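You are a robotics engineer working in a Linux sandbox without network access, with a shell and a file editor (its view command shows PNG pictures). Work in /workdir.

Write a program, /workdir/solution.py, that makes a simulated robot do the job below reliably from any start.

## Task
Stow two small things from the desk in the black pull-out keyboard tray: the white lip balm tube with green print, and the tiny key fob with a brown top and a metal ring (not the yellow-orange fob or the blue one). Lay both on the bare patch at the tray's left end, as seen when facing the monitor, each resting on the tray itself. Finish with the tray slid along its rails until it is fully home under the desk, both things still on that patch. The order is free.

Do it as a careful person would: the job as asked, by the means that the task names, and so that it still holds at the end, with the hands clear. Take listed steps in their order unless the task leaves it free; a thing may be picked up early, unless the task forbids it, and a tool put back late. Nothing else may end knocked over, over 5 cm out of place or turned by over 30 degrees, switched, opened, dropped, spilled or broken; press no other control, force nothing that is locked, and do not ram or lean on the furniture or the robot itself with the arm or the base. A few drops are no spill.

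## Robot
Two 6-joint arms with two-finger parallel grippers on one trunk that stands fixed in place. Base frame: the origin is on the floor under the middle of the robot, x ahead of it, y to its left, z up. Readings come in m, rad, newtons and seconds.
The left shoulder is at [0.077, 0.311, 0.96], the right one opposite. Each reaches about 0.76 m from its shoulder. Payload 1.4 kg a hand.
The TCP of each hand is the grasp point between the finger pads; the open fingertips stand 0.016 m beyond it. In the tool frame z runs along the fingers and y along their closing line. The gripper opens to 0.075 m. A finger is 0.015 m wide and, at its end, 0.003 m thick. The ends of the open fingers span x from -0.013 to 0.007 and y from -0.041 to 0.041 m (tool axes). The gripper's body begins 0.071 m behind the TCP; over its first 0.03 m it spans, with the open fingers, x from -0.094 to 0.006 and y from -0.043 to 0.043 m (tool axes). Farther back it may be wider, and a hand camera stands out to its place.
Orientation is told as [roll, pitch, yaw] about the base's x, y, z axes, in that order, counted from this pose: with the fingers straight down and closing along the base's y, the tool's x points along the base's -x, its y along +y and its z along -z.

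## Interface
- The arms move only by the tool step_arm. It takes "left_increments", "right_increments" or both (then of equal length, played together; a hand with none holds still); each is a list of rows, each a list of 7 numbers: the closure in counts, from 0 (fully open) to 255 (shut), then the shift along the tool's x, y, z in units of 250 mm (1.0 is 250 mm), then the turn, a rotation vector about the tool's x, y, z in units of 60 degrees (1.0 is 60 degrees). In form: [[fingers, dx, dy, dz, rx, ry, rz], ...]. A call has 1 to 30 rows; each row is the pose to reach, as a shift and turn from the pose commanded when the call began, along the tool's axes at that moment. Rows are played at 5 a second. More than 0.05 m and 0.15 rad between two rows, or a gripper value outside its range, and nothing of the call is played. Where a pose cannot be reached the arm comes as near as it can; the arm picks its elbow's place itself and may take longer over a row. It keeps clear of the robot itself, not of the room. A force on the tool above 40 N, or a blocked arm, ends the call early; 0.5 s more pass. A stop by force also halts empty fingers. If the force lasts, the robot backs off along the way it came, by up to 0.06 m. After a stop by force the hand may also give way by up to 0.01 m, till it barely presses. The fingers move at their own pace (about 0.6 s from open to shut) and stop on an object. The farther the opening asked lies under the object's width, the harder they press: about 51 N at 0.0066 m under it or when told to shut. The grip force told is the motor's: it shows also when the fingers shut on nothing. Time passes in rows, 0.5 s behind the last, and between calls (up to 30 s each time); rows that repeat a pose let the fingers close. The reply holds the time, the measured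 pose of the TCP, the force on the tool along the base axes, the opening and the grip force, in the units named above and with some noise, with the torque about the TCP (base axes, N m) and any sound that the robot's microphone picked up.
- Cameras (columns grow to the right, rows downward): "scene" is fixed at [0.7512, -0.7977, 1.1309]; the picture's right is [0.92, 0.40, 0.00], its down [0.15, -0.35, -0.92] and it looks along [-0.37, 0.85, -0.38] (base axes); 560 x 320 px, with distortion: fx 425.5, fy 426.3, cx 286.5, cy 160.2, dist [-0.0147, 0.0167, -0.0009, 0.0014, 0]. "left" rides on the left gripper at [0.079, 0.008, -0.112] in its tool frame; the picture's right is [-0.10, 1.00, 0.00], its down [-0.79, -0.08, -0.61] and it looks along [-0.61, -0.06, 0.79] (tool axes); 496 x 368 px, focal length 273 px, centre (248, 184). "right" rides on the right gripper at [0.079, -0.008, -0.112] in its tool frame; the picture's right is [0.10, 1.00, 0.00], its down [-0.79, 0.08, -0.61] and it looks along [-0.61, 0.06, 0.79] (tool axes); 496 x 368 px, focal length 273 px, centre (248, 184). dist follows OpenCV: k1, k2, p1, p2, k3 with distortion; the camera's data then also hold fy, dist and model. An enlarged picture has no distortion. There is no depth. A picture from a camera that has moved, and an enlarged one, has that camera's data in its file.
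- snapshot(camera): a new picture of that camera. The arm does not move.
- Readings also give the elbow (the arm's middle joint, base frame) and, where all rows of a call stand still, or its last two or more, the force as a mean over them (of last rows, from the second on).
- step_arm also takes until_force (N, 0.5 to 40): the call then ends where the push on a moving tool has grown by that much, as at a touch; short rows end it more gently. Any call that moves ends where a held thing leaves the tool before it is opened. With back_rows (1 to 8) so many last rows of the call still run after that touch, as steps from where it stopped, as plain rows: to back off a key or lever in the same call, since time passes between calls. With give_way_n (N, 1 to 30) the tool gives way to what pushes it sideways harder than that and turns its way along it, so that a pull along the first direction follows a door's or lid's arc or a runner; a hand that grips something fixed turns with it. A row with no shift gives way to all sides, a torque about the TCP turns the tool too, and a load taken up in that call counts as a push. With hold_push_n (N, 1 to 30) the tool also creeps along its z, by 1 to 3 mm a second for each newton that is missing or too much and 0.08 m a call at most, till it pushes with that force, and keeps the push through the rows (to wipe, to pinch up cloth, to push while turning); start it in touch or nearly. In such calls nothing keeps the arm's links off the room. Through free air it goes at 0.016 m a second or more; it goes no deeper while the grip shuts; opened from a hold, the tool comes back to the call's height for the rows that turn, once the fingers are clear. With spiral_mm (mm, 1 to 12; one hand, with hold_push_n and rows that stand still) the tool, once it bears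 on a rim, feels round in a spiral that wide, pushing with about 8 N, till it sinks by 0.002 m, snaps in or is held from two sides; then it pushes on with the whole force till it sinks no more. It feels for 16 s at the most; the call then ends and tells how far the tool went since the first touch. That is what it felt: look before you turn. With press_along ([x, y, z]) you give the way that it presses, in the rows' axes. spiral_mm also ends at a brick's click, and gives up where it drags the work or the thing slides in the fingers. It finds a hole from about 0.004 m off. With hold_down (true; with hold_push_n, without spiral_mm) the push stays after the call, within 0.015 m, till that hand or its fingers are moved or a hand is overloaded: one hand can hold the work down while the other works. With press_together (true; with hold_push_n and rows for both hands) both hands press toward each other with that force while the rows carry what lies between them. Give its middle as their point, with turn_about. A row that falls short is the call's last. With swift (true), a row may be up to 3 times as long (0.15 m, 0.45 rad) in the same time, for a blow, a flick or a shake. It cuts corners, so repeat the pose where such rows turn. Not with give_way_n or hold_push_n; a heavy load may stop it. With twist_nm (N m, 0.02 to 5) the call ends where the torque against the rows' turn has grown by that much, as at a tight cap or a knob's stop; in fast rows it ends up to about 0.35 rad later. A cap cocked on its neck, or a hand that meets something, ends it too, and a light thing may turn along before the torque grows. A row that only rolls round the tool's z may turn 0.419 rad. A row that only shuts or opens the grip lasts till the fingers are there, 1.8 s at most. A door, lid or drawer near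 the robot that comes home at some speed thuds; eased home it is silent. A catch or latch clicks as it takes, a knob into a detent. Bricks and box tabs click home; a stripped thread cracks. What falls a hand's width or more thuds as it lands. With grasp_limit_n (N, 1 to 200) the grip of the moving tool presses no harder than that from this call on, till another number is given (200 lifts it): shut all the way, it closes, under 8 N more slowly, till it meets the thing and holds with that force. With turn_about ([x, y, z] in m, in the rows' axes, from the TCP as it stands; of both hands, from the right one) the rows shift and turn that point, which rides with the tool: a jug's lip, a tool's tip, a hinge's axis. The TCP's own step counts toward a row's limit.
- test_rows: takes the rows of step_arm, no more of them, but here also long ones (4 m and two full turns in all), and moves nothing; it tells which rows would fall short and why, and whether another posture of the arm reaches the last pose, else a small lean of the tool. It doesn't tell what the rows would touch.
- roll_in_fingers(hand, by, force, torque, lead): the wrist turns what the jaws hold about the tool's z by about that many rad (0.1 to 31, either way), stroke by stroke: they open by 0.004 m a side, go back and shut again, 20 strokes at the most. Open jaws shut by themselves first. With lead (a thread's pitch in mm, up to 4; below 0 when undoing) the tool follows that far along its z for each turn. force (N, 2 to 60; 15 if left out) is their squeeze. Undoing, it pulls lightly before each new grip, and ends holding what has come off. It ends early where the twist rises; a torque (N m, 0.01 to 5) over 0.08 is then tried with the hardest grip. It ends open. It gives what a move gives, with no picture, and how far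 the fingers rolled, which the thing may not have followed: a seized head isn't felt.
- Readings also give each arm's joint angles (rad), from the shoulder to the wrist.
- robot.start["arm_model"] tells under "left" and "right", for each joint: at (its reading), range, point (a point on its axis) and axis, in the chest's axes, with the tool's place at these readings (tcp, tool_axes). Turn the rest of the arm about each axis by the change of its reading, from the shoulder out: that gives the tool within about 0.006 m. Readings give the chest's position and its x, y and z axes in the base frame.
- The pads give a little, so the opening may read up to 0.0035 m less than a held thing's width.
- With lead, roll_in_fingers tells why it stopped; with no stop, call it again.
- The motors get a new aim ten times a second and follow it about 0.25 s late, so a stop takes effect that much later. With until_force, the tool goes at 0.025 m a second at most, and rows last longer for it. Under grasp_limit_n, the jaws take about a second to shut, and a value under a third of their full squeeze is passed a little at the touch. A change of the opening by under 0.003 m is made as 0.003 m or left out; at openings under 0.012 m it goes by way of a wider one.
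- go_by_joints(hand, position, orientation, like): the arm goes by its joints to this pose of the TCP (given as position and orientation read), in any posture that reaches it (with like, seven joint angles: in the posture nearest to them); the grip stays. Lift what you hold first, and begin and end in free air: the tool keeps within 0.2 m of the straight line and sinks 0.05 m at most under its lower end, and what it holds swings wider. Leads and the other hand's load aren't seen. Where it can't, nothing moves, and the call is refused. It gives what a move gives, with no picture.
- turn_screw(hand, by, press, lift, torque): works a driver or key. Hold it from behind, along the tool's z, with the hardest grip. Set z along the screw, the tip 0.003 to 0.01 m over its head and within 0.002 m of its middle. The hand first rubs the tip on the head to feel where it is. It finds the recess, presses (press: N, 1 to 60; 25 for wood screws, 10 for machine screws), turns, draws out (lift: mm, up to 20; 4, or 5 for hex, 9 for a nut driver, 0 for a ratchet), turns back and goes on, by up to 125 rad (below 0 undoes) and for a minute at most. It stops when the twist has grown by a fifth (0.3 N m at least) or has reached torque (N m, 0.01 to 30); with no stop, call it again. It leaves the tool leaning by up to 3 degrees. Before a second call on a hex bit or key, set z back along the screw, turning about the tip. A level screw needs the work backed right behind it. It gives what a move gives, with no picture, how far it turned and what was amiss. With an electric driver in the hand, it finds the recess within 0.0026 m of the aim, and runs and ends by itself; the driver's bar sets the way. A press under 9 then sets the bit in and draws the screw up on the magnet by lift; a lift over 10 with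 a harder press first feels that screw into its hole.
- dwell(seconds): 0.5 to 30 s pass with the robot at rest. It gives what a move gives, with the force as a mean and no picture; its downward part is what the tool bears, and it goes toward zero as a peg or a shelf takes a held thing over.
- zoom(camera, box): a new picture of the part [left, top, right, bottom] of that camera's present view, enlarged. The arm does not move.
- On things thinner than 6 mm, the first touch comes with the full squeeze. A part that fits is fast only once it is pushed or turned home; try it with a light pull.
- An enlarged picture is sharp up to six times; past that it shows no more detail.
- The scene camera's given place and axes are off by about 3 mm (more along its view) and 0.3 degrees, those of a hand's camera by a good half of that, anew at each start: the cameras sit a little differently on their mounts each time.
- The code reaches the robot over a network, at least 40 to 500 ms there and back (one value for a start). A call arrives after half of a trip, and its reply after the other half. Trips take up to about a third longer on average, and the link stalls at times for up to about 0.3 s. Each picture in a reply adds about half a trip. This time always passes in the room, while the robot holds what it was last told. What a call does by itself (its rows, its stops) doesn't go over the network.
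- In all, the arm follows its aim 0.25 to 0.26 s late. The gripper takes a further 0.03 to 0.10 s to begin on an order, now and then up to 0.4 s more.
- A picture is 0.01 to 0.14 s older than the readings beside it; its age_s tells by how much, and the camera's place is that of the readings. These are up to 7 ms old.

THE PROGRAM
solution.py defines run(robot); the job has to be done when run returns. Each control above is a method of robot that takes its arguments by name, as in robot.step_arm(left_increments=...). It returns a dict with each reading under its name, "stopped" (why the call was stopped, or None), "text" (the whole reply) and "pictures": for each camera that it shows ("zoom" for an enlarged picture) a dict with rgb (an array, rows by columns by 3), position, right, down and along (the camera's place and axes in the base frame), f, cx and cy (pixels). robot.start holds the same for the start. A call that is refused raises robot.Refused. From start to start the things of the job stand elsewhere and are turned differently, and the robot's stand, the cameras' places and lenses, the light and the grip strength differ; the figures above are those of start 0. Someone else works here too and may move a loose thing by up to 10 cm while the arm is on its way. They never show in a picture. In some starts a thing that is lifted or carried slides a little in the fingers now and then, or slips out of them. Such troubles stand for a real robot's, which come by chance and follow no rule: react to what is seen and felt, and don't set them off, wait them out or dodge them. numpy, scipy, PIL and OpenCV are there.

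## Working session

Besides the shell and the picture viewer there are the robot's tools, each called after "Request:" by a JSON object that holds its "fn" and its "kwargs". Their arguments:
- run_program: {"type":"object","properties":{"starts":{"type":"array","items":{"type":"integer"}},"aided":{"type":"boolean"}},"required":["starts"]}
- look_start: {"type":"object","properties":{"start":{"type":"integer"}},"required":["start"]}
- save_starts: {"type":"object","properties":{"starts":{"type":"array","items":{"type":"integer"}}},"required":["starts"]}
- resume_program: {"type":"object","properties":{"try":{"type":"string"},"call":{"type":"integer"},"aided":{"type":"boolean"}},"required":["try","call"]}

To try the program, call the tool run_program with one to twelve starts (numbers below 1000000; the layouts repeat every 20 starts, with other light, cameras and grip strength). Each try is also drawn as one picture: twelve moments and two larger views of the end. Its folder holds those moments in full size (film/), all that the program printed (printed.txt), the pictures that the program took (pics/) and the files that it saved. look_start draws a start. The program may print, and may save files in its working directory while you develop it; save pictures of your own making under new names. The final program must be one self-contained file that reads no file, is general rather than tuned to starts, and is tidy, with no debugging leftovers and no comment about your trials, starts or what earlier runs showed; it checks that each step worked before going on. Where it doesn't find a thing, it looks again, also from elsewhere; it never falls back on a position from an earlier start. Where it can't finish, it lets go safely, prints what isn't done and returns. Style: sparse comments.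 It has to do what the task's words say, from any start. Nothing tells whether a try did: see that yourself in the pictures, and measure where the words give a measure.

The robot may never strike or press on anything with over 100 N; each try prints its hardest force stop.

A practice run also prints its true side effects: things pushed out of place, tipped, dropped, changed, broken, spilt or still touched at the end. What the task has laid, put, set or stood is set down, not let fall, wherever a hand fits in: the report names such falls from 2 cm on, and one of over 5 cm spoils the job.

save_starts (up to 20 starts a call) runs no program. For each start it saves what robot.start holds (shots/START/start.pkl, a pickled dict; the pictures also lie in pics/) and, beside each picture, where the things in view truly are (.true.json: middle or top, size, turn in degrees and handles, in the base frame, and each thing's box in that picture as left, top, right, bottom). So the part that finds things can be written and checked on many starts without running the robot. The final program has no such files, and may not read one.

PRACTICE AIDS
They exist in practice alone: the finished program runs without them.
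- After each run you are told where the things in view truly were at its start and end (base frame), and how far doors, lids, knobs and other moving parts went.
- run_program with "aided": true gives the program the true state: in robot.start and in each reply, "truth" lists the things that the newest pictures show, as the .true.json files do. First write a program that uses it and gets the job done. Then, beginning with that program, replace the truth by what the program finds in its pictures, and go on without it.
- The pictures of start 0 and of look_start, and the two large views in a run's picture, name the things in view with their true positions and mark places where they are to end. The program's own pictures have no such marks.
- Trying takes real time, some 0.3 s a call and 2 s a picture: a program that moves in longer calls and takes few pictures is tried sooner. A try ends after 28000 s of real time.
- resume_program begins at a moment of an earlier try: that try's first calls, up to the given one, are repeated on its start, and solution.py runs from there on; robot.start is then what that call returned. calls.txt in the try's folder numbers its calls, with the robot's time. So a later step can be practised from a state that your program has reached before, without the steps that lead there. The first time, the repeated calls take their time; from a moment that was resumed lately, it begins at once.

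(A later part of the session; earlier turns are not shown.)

View /workdir/v/scene0.png

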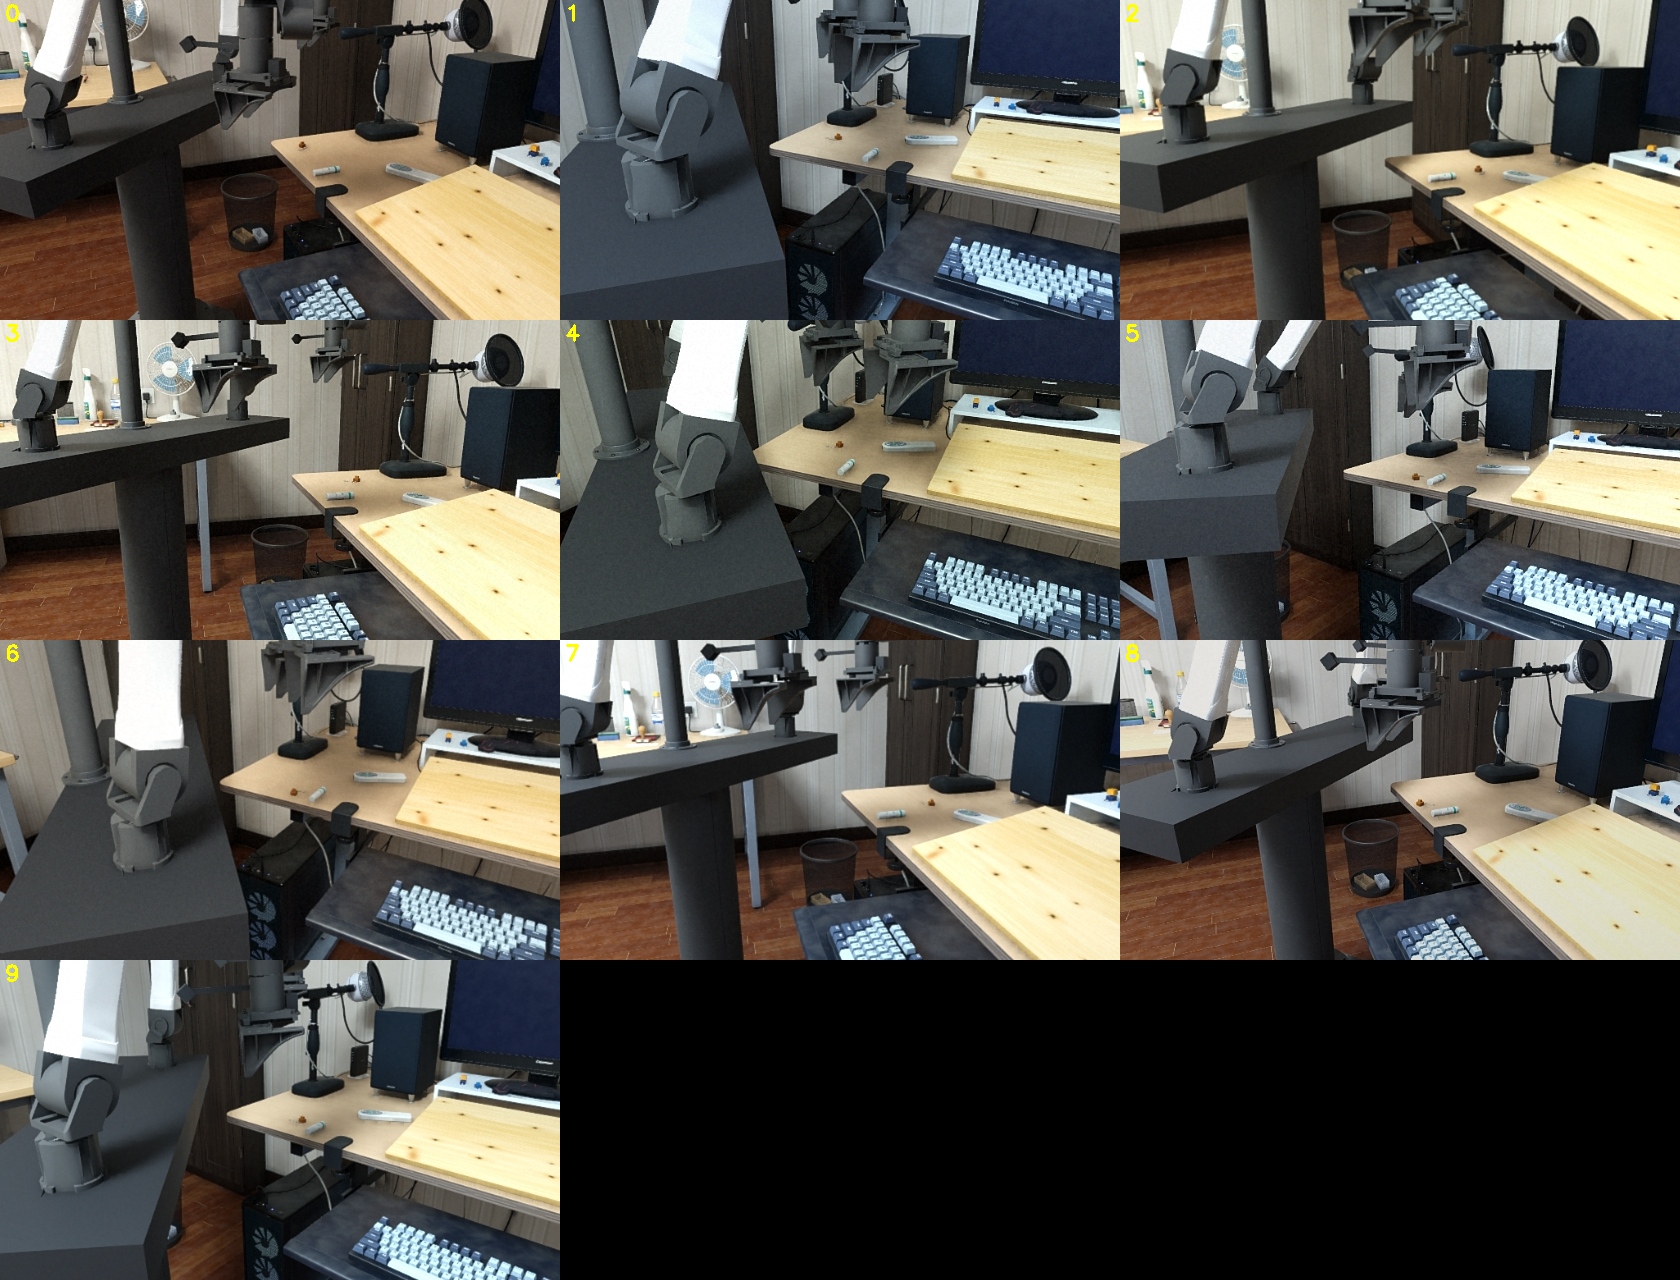

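View /workdir/v/left0.png

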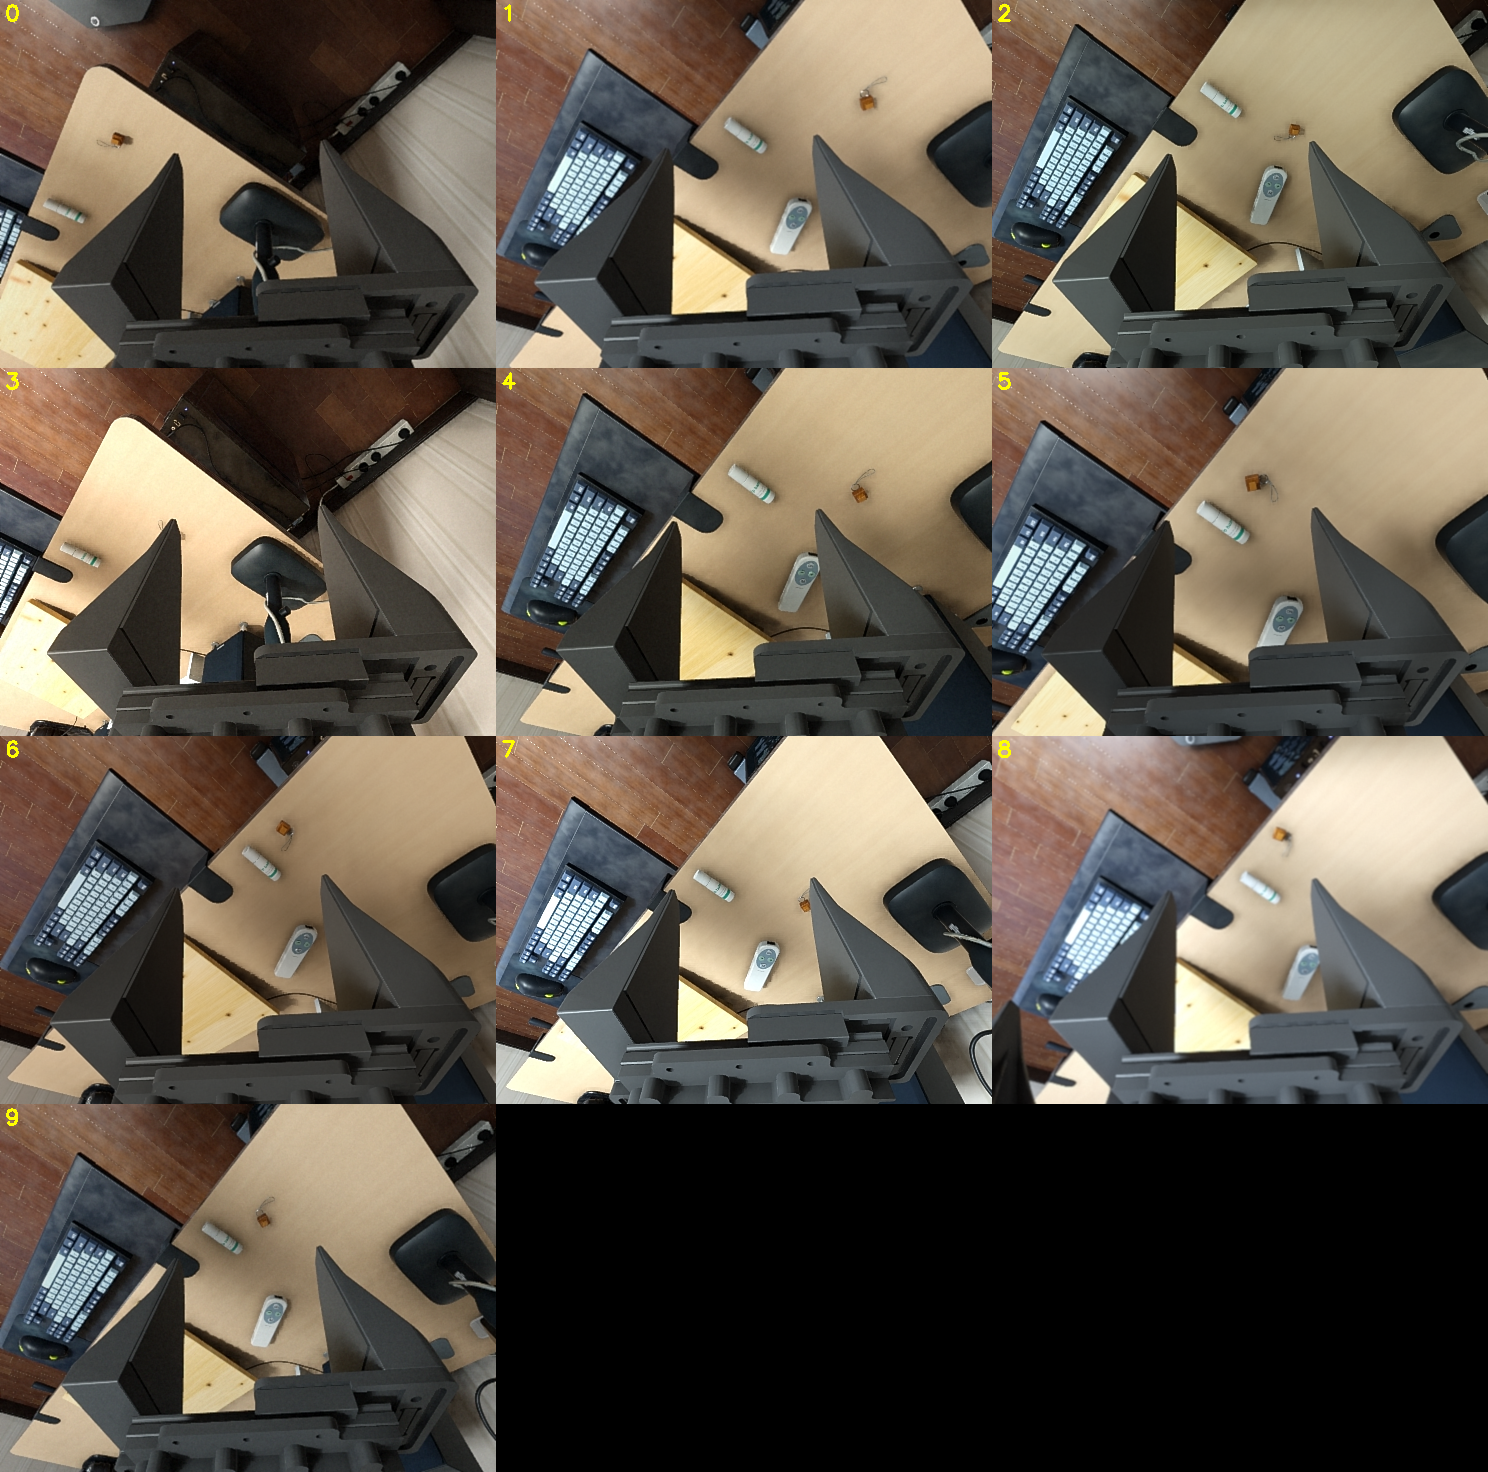

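View /workdir/v/right0.png

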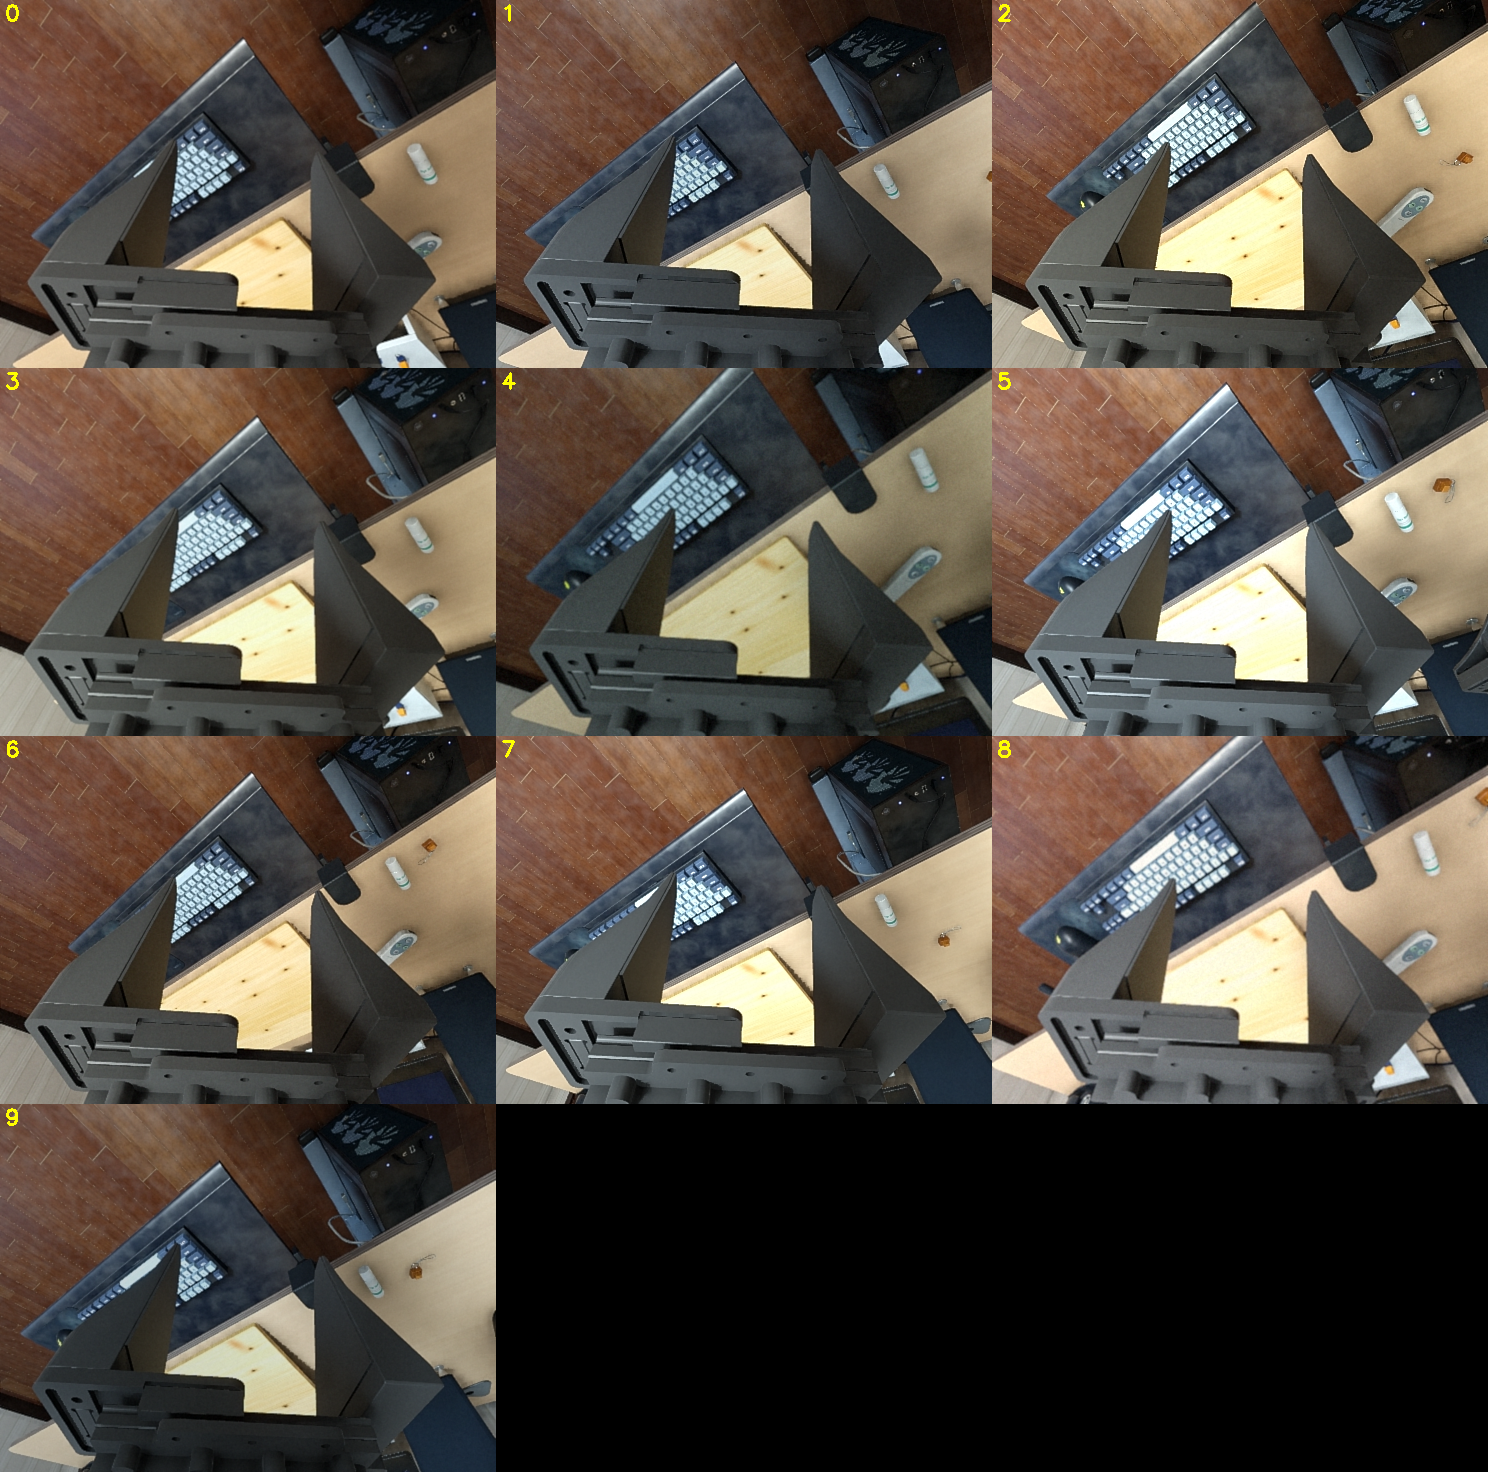

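```bash
cd /workdir; mkdir -p dev; cat > dev/base.py <<'E'
import numpy as np, cv2, pickle
from scipy.spatial.transform import Rotation as Rot
DOWN = np.diag([-1.0, 1.0, -1.0])
LOG=[]
def rec(tag,r):
    LOG.append((tag,r)); return r
def dump():
    pickle.dump(LOG,open('log.pkl','wb'))
def pose(r,h):
    return np.array(r[h+'_position']), Rot.from_euler('xyz',r[h+'_orientation']).as_matrix()@DOWN
def ori(yaw,tilt=0,tdir=0):
    ax=np.array([np.sin(tdir),-np.cos(tdir),0])
    return Rot.from_rotvec(ax*tilt).as_matrix()@Rot.from_euler('z',yaw).as_matrix()@DOWN
class Arm:
    def __init__(s,robot,h):
        s.robot,s.h,s.r,s.grip=robot,h,robot.start,0
    @property
    def p(s): return pose(s.r,s.h)[0]
    @property
    def R(s): return pose(s.r,s.h)[1]
    def go(s,p,R=None,step=0.03,tag='',hold=0,**kw):
        p0,R0=pose(s.r,s.h)
        d=R0.T@(np.array(p)-p0)
        w=np.zeros(3) if R is None else Rot.from_matrix(R0.T@R).as_rotvec()
        n=int(max(1,np.ceil(np.linalg.norm(d)/step),np.ceil(np.linalg.norm(w)/0.12)))
        n=min(n,30-hold)
        rows=[[s.grip,*(d*k/n/0.25),*(w*k/n/(np.pi/3))] for k in range(1,n+1)]
        rows+=[rows[-1]]*hold
        s.r=rec(tag,s.robot.step_arm(**{s.h+'_increments':[[float(x) for x in r] for r in rows]},**kw))
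        e=np.zeros(3) if R is None else np.degrees(Rot.from_matrix(s.R@R.T).as_rotvec())
        print(tag,'t',s.r['clock'],'p',s.p,'err',np.round((s.p-p)*1000,1),np.round(e,1),'F',s.r[s.h+'_force'],'w',s.r[s.h+'_gripper_width'],s.r[s.h+'_finger_force'],s.r['stopped'],list(s.r['pictures']))
        return s.r
    def close(s,g,**kw):
        s.grip=g
        s.r=rec('grip',s.robot.step_arm(**{s.h+'_increments':[[g,0,0,0,0,0,0]]*2},**kw))
        print('grip',g,'t',s.r['clock'],s.p,s.r[s.h+'_force'],s.r[s.h+'_gripper_width'],s.r[s.h+'_finger_force'],s.r['stopped'])
def truth(r,name,key='centre'):
    t=r['truth']
    if isinstance(t,dict):
        t=t.get('things',t)
    for x in t:
        if x['name']==name and key in x: return x
E
cat > dev/e1.py <<'E'
def run(robot):
    s=robot.start; rec('start',s)
    print(type(s['truth']), str(s['truth'])[:600])
    L=Arm(robot,'left'); Rr=Arm(robot,'right')
    try:
        b=np.array(truth(s,'lip balm')['centre']); f=np.array(truth(s,'brown key fob')['centre']); P=np.array(truth(s,'keyboard tray','top')['top'])
        for box in ([280,160,560,320],[190,70,470,230]):
            r=rec('zoom',robot.zoom(camera='scene',box=box)); print(r['text'], {k:(v if k!='rgb' else v.shape) for k,v in r['pictures']['zoom'].items()})
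        R=ori(np.pi/4)
        L.go([b[0],b[1],0.85],R,tag='above'); print(L.r['text'])
        L.go([b[0],b[1],0.85],R,tag='above2')
        L.go([b[0],b[1],0.77],R,tag='low')
        L.go([b[0],b[1],0.77],R,tag='low2')
        rec('snap',robot.snapshot(camera='left'))
        L.go([f[0],f[1],0.77],R,tag='fob')
        L.go([f[0],f[1],0.77],R,tag='fob2')
        r=rec('zoom',robot.zoom(camera='left',box=[168,110,328,230])); print({k:(v if k!='rgb' else v.shape) for k,v in r['pictures']['zoom'].items()})
        L.go([f[0],f[1],0.70],R,tag='touch',step=0.005,until_force=4); print(L.r['text'])
        r=rec('zoom',robot.zoom(camera='left',box=[148,80,348,230]))
        L.go(L.p+[0,0,0.1],R,tag='up')
    finally:
        dump()
E
cat dev/base.py dev/e1.py > solution.py
```

```text
(no output)
```

Request:
{"fn": "run_program", "kwargs": {"starts": [4], "aided": true}}

```text
start 4: the program ran to its end; ended at 15 s after 13 calls; force stops 0; side effects: none; picture: runs/002_start4/film.png
truly, at the start (base frame, m): lip balm middle [0.396, 0.099, 0.715], turned -45.0 degrees; keyboard tray top [0.416, -0.119, 0.568], turned -45.0 degrees; brown key fob middle [0.411, 0.245, 0.712], turned -58.0 degrees; keyboard tray middle [0.643, -0.284, 0.558], slid to 0.24 (shut 0.0, open 0.24); lip balm cap middle [0.378, 0.079, 0.715], turned -45.0 degrees; brown key fob's button middle [0.426, 0.24, 0.72], slid to -0.0 (shut 0.0, open 0.004); white remote's on button middle [0.538, 0.177, 0.723], slid to -0.0 (shut 0.0, open 0.001); white remote's cooler button middle [0.552, 0.163, 0.723], slid to -0.0 (shut 0.0, open 0.001); white remote's warmer button middle [0.558, 0.18, 0.723], slid to -0.0 (shut 0.0, open 0.001); left clamp knob middle [0.442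, 0.021, 0.637], turned to 0.0 degrees (shut 0.0, open 90.0); white remote's mode button middle [0.572, 0.166, 0.723], slid to -0.0 (shut 0.0, open 0.001); white remote control middle [0.588, 0.161, 0.715], turned 72.0 degrees; left ctrl key middle [0.426, -0.217, 0.593], slid to -0.0 (shut 0.0, open 0.004); caps lock key middle [0.456, -0.194, 0.595], slid to -0.0 (shut 0.0, open 0.004); left shift key middle [0.446, -0.211, 0.594], slid to -0.0 (shut 0.0, open 0.004); Tab key middle [0.468, -0.179, 0.597], slid to -0.0 (shut 0.0, open 0.004)
truly, at the end (base frame, m): lip balm middle [0.396, 0.099, 0.715], turned -45.0 degrees; keyboard tray top [0.416, -0.119, 0.568], turned -45.0 degrees; brown key fob middle [0.411, 0.245, 0.712], turned -58.0 degrees; keyboard tray middle [0.643, -0.284, 0.558], slid to 0.24 (shut 0.0, open 0.24); brown key fob's button middle [0.426, 0.24, 0.72], slid to -0.0 (shut 0.0, open 0.004); white remote's on button middle [0.538, 0.177, 0.723], slid to -0.0 (shut 0.0, open 0.001); white remote's warmer button middle [0.558, 0.18, 0.723], slid to -0.0 (shut 0.0, open 0.001); white remote's cooler button middle [0.552, 0.163, 0.723], slid to -0.0 (shut 0.0, open 0.001); white remote's mode button middle [0.572, 0.166, 0.723], slid to -0.0 (shut 0.0, open 0.001); lip balm cap middle [0.378, 0.079, 0.715], turned -45.0 degrees; microphone boom swivel middle [0.444, 0.441, 0.977], turned to -0.0 degrees (shut 0.0, open 60.0); microphone stand middle [0.465, 0.456, 0.834], turned -45.0 degrees; white remote control middle [0.588, 0.161, 0.715], turned 72.0 degrees; microphone boom wing knob middle [0.423, 0.462, 0.979], turned to 0.0 degrees (shut 0.0, open 90.0); left speaker grille middle [0.662, 0.323, 0.849], turned -44.0 degrees; microphone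 boom middle [0.471, 0.457, 1.003], turned to -0.0 degrees (shut 0.0, open 35.0)
truly, parts that move: keyboard tray slides from 0 (shut) to 240 (open) mm: 240 at the start, 240 to 240 on the way, 240 at the end; brown key fob's button slides from 0 (shut) to 4 (open) mm: -0 at the start, -0 to -0 on the way, -0 at the end; white remote's on button slides from 0 (shut) to 1 (open) mm: -0 at the start, -0 to -0 on the way, -0 at the end; white remote's cooler button slides from 0 (shut) to 1 (open) mm: -0 at the start, -0 to -0 on the way, -0 at the end; white remote's warmer button slides from 0 (shut) to 1 (open) mm: -0 at the start, -0 to -0 on the way, -0 at the end; left clamp knob turns from 0 (shut) to 90 (open) degrees: 0 at the start, 0 to 0 on the way, 0 at the end; white remote's mode button slides from 0 (shut) to 1 (open) mm: -0 at the start, -0 to -0 on the way, -0 at the end; left ctrl key slides from 0 (shut) to 4 (open) mm: -0 at the start, -0 to -0 on the way, -0 at the end
0.5, 0.2]
right_moment: [0.0, 0.03, -0.03]
right_gripper_width: 0.075
right_finger_force: 0.0
right_joint angles: [0.372, 0.368, 0.0, 1.497, 1.274, 1.564, 0.37]
right_elbow: [0.1671, -0.2579, 1.2061]
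left joints allow a turn about the tool's z of: [3.316, -0.698]
chest position: [-0.0002, 0.0, 0.96]
chest axes: [[1.0, 0.0, 0.0], [0.0, 1.0, 0.0], [0.0, 0.0, 1.0]]
above2 t 4.3 p [0.3961 0.0997 0.8507] err [0.1 0.7 0.7] [ 0.  -0.2  0.1] F [-4.5, 1.5, -0.3] w 0.075 0.1 None []
low t 5.8 p [0.4003 0.095  0.7743] err [ 4.3 -4.   4.3] [-0.4 -0.9  0.3] F [1.5, 0.3, 2.6] w 0.075 0.0 None []
low2 t 6.8 p [0.396  0.0983 0.769 ] err [ 0.  -0.7 -1. ] [-0.2  0.2 -0.1] F [-0.3, -0.9, 1.9] w 0.075 0.1 None []
fob t 9.2 p [0.4066 0.246  0.7612] err [-4.4  1.  -8.8] [0.2 1.3 0.3] F [3.6, -0.8, -2.6] w 0.075 0.1 None []
fob2 t 10.3 p [0.41   0.2469 0.768 ] err [-1.   1.9 -2. ] [0.2 0.4 0.1] F [5.5, -0.5, -3.6] w 0.075 0.1 None []
{'position': array([0.3493, 0.1956, 0.8808]), 'right': array([-0.6367,  0.7712,  0.0056]), 'down': array([0.6127, 0.5014, 0.611 ]), 'along': array([ 0.4683,  0.3925, -0.7916]), 'f': 836.6, 'cx': 248.0, 'cy': 226.9, 'age_s': 0.035, 'rgb': (368, 496, 3)}
touch t 13.0 p [0.4164 0.246  0.7555] err [ 5.4  1.  55.5] [ 0.1 -0.9  0.1] F [1.0, -0.9, -1.3] w 0.075 0.0 stopped in row 6 (left hand): the force on the tool changed by as much as was asked; the commanded pose now lies on the row's line, as far along as the tool got []
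clock: 13.0
left_position: [0.4164, 0.246, 0.7555]
left_orientation: [-0.01, -0.012, 0.787]
left_force: [1.0, -0.9, -1.3]
left_moment: [-0.02, 0.01, 0.01]
left_gripper_width: 0.075
left_finger_force: 0.0
left_joint angles: [0.059, 0.71, 0.0, 1.806, 0.607, 1.573, 0.846]
left_elbow: [0.252, 0.2891, 1.16]
right_position: [0.3575, -0.1655, 0.9522]
right_orientation: [0.007, 0.002, 0.002]
right_force: [-0.4, -0.8, -0.1]
right_moment: [-0.02, -0.02, 0.0]
right_gripper_width: 0.075
right_finger_force: 0.0
right_joint angles: [0.372, 0.368, 0.0, 1.497, 1.274, 1.564, 0.37]
right_elbow: [0.1671, -0.2579, 1.2061]
left joints allow a turn about the tool's z of: [2.967, -1.222]
chest position: [-0.0002, 0.0, 0.96]
chest axes: [[1.0, 0.0, 0.0], [0.0, 1.0, 0.0], [0.0, 0.0, 1.0]]
stopped in row 6 (left hand): the force on the tool changed by as much as was asked; the commanded pose now lies on the row's line, as far along as the tool got
up t 15.2 p [0.4144 0.2466 0.8509] err [-2.   0.6 -4.6] [ 0.1  0.4 -0. ] F [-0.6, -0.4, -2.2] w 0.075 0.0 None []
```

```bash
cd /workdir; ls -R runs/002_start4 | head -50; head -c 2500 runs/002_start4/printed.txt; cat runs/002_start4/calls.txt | cut -c1-200
cat > dev/mont.py <<'E'
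import sys,cv2,numpy as np,glob
out=sys.argv[1]; cols=int(sys.argv[2]); sc=float(sys.argv[3]); fs=sys.argv[4:]
ims=[cv2.imread(f) for f in fs]
H=max(i.shape[0] for i in ims);W=max(i.shape[1] for i in ims)
t=[]
for f,i in zip(fs,ims):
    c=np.zeros((H,W,3),np.uint8); c[:i.shape[0],:i.shape[1]]=i
    c=cv2.resize(c,None,fx=sc,fy=sc,interpolation=cv2.INTER_AREA if sc<1 else cv2.INTER_CUBIC)
    cv2.putText(c,'/'.join(f.split('/')[-3::2])[-30:],(3,12),0,0.4,(0,255,255),1); t.append(c)
while len(t)%cols: t.append(t[0]*0)
cv2.imwrite(out,np.vstack([np.hstack(t[i:i+cols]) for i in range(0,len(t),cols)]))
E
python3 dev/mont.py v/m.png 3 1 $(ls runs/002_start4/pics/*.png | grep -v 000_)
```

```text
runs/002_start4:
calls.txt
film
film.png
log.pkl
pics
printed.txt
solution.py

runs/002_start4/film:
00_0s.png
01_0s.png
02_6s.png
03_6s.png
04_6s.png
05_6s.png
06_13s.png
07_13s.png
08_13s.png
09_13s.png
10_15s.png
11_15s.png

runs/002_start4/pics:
000_left.json
000_left.png
000_right.json
000_right.png
000_scene.json
000_scene.png
001_zoom.json
001_zoom.png
002_zoom.json
002_zoom.png
008_left.json
008_left.png
011_zoom.json
011_zoom.png
014_zoom.json
014_zoom.png
<class 'list'> [{'name': 'lip balm', 'centre': [0.396, 0.099, 0.715], 'size': [0.016, 0.016, 0.06], 'yaw': -45.0, 'tilt': 90, 'foot_top_z': [0.705, 0.725]}, {'name': 'keyboard tray', 'top': [0.416, -0.119, 0.568], 'size': [0.104, 0.18], 'yaw': -45.0}, {'name': 'brown key fob', 'centre': [0.411, 0.245, 0.712], 'size': [0.038, 0.035, 0.012], 'yaw': -58.0, 'tilt': 3, 'foot_top_z': [0.705, 0.719]}, {'name': 'keyboard tray', 'centre': [0.643, -0.284, 0.558], 'handles': [[0.338, -0.199, 0.558]], 'moves': 'slides', 'axis': [-0.71, -0.71, 0.0], 'now': 0.24, 'shut_open': [0.0, 0.24]}, {'name': 'lip balm cap', 'centre
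1.99 times; it has an f, cx and cy of its own {'position': array([ 0.0907, -0.7594,  1.1285]), 'right': array([ 0.941 , -0.3383,  0.    ]), 'down': array([-0.1506, -0.4189, -0.8955]), 'along': array([ 0.303 ,  0.8427, -0.4451]), 'f': 845.0, 'cx': 14.6, 'cy': 0.2, 'age_s': 0.025, 'rgb': (318, 560, 3)}
1.99 times; it has an f, cx and cy of its own {'position': array([ 0.0907, -0.7594,  1.1285]), 'right': array([ 0.941 , -0.3383,  0.    ]), 'down': array([-0.1506, -0.4189, -0.8955]), 'along': array([ 0.303 ,  0.8427, -0.4451]), 'f': 846.3, 'cx': 193.5, 'cy': 179.1, 'age_s': 0.031, 'rgb': (318, 560, 3)}
above t 3.2 p [0.3929 0.0994 0.852 ] err [-3.1  0.4  2. ] [ 0.3  0.1 -0.5] F [-3.5, 1.5, 0.3] w 0.075 0.0 None []
clock: 3.2
left_position: [0.3929, 0.0994, 0.852]
left_orientation: [0.005, -0.003, 0.777]
left_force: [-3.5, 1.5, 0.3]
left_moment: [0.05, 0.06, -0.08]
left_gripper_width: 0.075
left_finger_force: 0.0
left_joint angles: [0.438, 0.586, 0.0, 1.578, 0.983, 1.576, 1.215]
left_elbow: [0.2101, 0.2299, 1.1801]
right_position: [0.3575, -0.1655, 0.9522]
right_orientation: [0.007, 0.002, 0.002]
right_force: [0.9, -0.5, 0.2]
right_moment: [0.0, 0.03, -0.03]
right_gripper_width: 0.075
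right_finger_force: 0.0
right_joint angles: [0.372, 0.368, 0.0, 1.497, 1.274, 1.564, 0.37]
right_elbow: [0.1671, -0.2579, 1.2061]
left joints allow a turn about the tool's z of: [3.316, -0.698]
chest position: [-0.0002, 0.0, 0.96]
chest axes: [[1.0, 0.0, 0.0], [0.0, 1.0, 0.0], [0.0, 0.0, 1.0]]
above2 t 4.3 p [0.3961 0.0997 0.8507] err [0.1 0.7 0.7] [ 0.  -0.2  0.1] F [-4.5, 1.5, -0.3] w 0.075 0.1 None []
low t 5.8 p [0.4003 0.095  0.7743] err [ 4.3 -4.   4.3] [-0.4 -0.9  0.3] F [1.5, 0.3, 2.6] w 0.075 0.0 None []
low2 t 6.8 p [0.396  0.0983 0.769 ] err [ 0.  -0.7 -1. ] [-0.2  0.2 -0.1] F [-0.3, -0.9, 1.9] w 0.075 0.1 None []
fob t 9.2 p [0.4066 0.246  0.7612] err [-4.4  1.  -1 0.2 s zoom
2 0.8 s zoom
3 3.2 s step_arm
4 4.3 s step_arm
5 5.8 s step_arm
6 6.8 s step_arm
7 7.2 s snapshot
8 9.2 s step_arm
9 10.3 s step_arm
10 10.7 s zoom
11 13.0 s step_arm
12 13.3 s zoom
13 15.2 s step_arm
```

View /workdir/v/m.png

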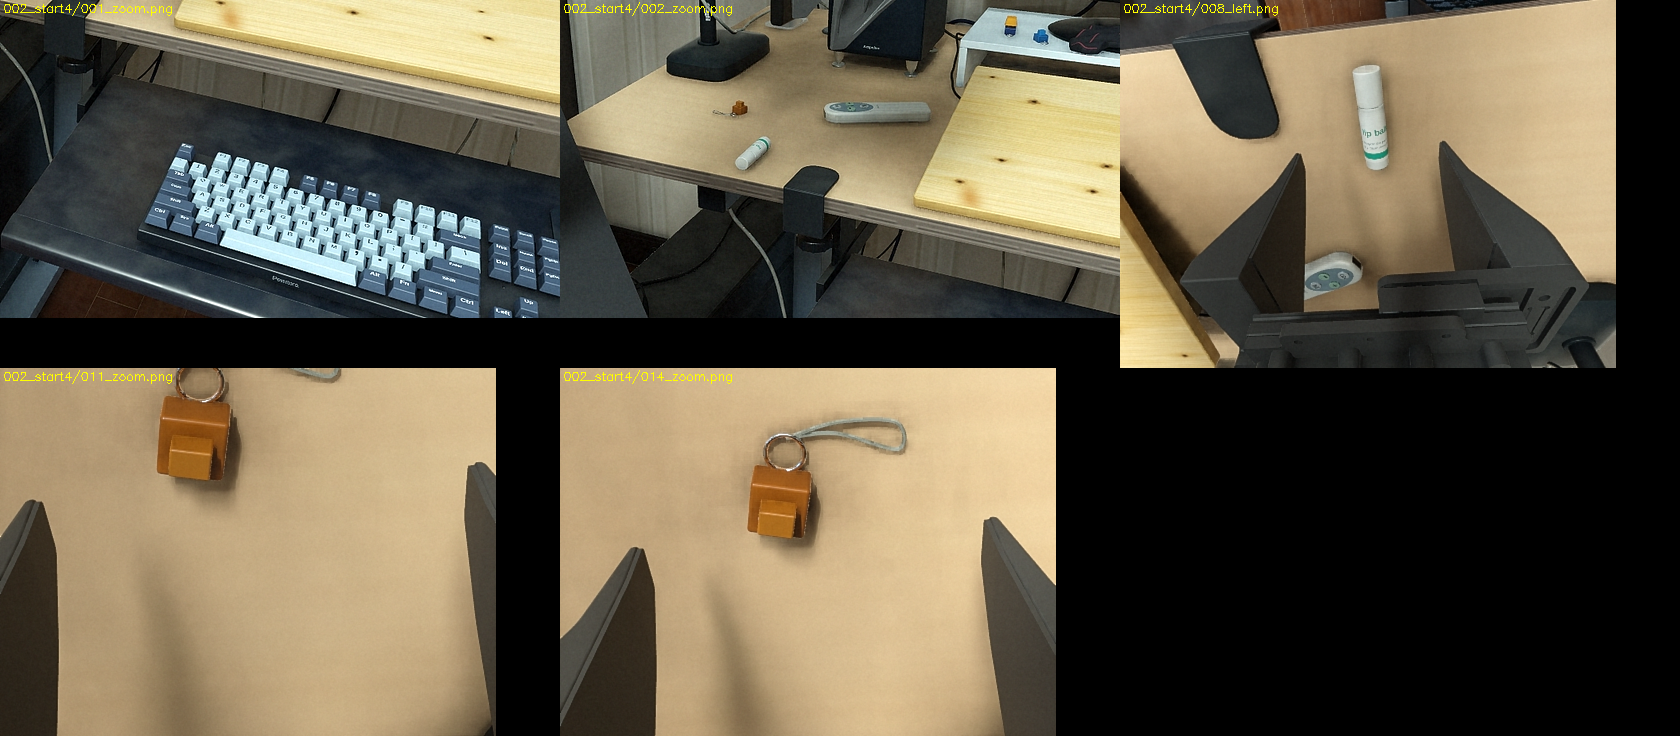

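```bash
cd /workdir; cat > dev/geo.py <<'E'
import numpy as np, cv2, pickle, json
U=np.array([1,-1,0])/2**.5; V=np.array([1,1,0])/2**.5; Z=np.array([0,0,1.])
def load(s): return pickle.load(open(f'/workdir/shots/{s}/start.pkl','rb'))
def things(s,c='scene'):
    return {t['name']+('_top' if 'top' in t else ''):t for t in json.load(open(f'/workdir/shots/{s}/pics/000_{c}.true.json'))['things']}
def origin(s):
    p=np.array(things(s)['keyboard tray_top']['top']); p[2]=0; return p
def proj(c,P):
    d=np.asarray(P,float)-c['position']; z=d@c['along']; x=d@c['right']/z; y=d@c['down']/z
    if 'dist' in c:
        k1,k2,p1,p2,k3=c['dist']; r=x*x+y*y; g=1+k1*r+k2*r*r+k3*r**3
        x,y=x*g+2*p1*x*y+p2*(r+2*x*x), y*g+p1*(r+2*y*y)+2*p2*x*y
    return np.stack([c['cx']+c['f']*x,c['cy']+c.get('fy',c['f'])*y],-1)
def ortho(c,O,z,ur,vr,res):
    u,v=np.meshgrid(np.arange(ur[0],ur[1],res),np.arange(vr[1],vr[0],-res))
    px=proj(c,O+u[...,None]*U+v[...,None]*V+z*Z).astype(np.float32)-0.5
    return cv2.remap(c['rgb'],px[...,0],px[...,1],cv2.INTER_CUBIC)
def grid(im,ur,vr,res,st=0.05):
    im=im.copy()
    for u in np.arange(np.ceil(ur[0]/st)*st,ur[1],st):
        for v in np.arange(np.ceil(vr[0]/st)*st,vr[1],st):
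            cv2.drawMarker(im,(int(round((u-ur[0])/res)),int(round((vr[1]-v)/res))),(255,0,0) if abs(u)+abs(v)>1e-6 else (0,255,0),0,5)
    return im
E
cat > /tmp/a.py <<'E'
import sys; sys.path.insert(0,'dev')
from geo import *
rows=[]
for z,ur,vr in((0.707,(-0.45,0.25),(0.0,0.55)),(0.568,(-0.2,0.5),(-0.2,0.25))):
    r=[]
    for s in (4,8,12):
        r.append(grid(ortho(load(s)['pictures']['scene'],origin(s),z,ur,vr,0.00125),ur,vr,0.00125))
    rows.append(np.hstack(r))
w=min(r.shape[1] for r in rows)
cv2.imwrite('v/m.png',np.vstack([r[:,:w] for r in rows])[:,:,::-1])
for s in range(20):
    O=origin(s); t=things(s); f=np.array(t['brown key fob']['centre'])-O; b=np.array([0.06,0.3,0])-O; c=load(s)['pictures']['scene']['position']-O
    print(s,'fob uv',np.round([f@U,f@V],3),'Lbase',np.round([b@U,b@V],3),'cam',np.round([c@U,c@V,c[2]],2))
O=origin(4)
for k,t in {**things(4),**things(4,'left'),**things(19,'left')}.items():
    p=np.array(t.get('centre',t.get('top')))-O; print(k,np.round([p@U,p@V,p[2]],3),t.get('size'),t.get('yaw'))
E
python3 /tmp/a.py
```

```text
0 fob uv [-0.345  0.144] Lbase [-0.598 -0.006] cam [ 0.67 -0.29  1.13]
1 fob uv [-0.322  0.225] Lbase [-0.548 -0.056] cam [ 0.23 -0.74  1.06]
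2 fob uv [-0.191  0.252] Lbase [-0.498  0.044] cam [ 0.69 -0.31  0.99]
3 fob uv [-0.32   0.225] Lbase [-0.548 -0.056] cam [ 0.74 -0.21  1.  ]
4 fob uv [-0.261  0.254] Lbase [-0.548  0.045] cam [ 0.22 -0.68  1.13]
5 fob uv [-0.227  0.145] Lbase [-0.598 -0.006] cam [ 0.35 -0.72  0.99]
6 fob uv [-0.215  0.132] Lbase [-0.547 -0.006] cam [ 0.25 -0.72  1.13]
7 fob uv [-0.248  0.265] Lbase [-0.548 -0.056] cam [ 0.72 -0.22  1.03]
8 fob uv [-0.236  0.116] Lbase [-0.548  0.045] cam [ 0.68 -0.28  1.11]
9 fob uv [-0.243  0.158] Lbase [-0.497 -0.056] cam [ 0.39 -0.67  1.09]
10 fob uv [-0.221  0.249] Lbase [-0.498 -0.006] cam [ 0.37 -0.66  0.99]
11 fob uv [-0.319  0.267] Lbase [-0.497 -0.056] cam [ 0.66 -0.39  0.95]
12 fob uv [-0.313  0.293] Lbase [-0.498  0.044] cam [ 0.81 -0.66  1.21]
13 fob uv [-0.198  0.286] Lbase [-0.547 -0.006] cam [ 0.44 -0.61  1.07]
14 fob uv [-0.245  0.145] Lbase [-0.598 -0.006] cam [ 0.58 -0.47  1.1 ]
15 fob uv [-0.251  0.267] Lbase [-0.547 -0.006] cam [ 0.7  -0.3   0.95]
16 fob uv [-0.374  0.267] Lbase [-0.548 -0.056] cam [ 0.18 -0.78  0.99]
17 fob uv [-0.281  0.25 ] Lbase [-0.598 -0.006] cam [ 0.48 -0.58  1.08]
18 fob uv [-0.315  0.157] Lbase [-0.547 -0.006] cam [ 0.23 -0.8   1.  ]
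19 fob uv [-0.362  0.165] Lbase [-0.547  0.044] cam [ 0.18 -0.77  1.05]
lip balm [-0.168  0.14   0.715] [0.016, 0.016, 0.06] -45.0
keyboard tray_top [-0.001  0.001  0.568] [0.104, 0.18] -45.0
brown key fob [-0.363  0.166  0.712] [0.038, 0.035, 0.012] -51.0
keyboard tray [0.277 0.044 0.558] None None
lip balm cap [-0.168  0.114  0.715] [0.017, 0.016, 0.021] -45.0
brown key fob's button [-0.351  0.175  0.72 ] None None
white remote's on button [-0.123  0.296  0.723] None None
white remote's cooler button [-0.103  0.296  0.723] None None
white remote's warmer button [-0.111  0.312  0.723] None None
left clamp knob [-0.081  0.117  0.637] None None
white remote's mode button [-0.091  0.312  0.723] None None
white remote control [-0.076  0.32   0.715] [0.042, 0.138, 0.016] 72.0
left ctrl key [ 0.076 -0.062  0.593] None None
caps lock key [ 0.081 -0.025  0.595] None None
left shift key [ 0.086 -0.044  0.594] None None
Tab key [ 0.079 -0.006  0.597] None None
microphone boom wing knob [-0.406  0.416  0.979] None None
microphone boom swivel [-0.377  0.415  0.977] None None
microphone boom [-0.368  0.446  1.003] None None
microphone lead loop [-0.41   0.607  0.995] None None
microphone stand [-0.372  0.441  0.834] [0.114, 0.184, 0.254] -45.0
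microphone [-0.359  0.655  1.02 ] None None
pop filter [-0.299  0.653  1.032] None None
left speaker grille [-0.139  0.487  0.849] [0.143, 0.012, 0.231] -44.0
```

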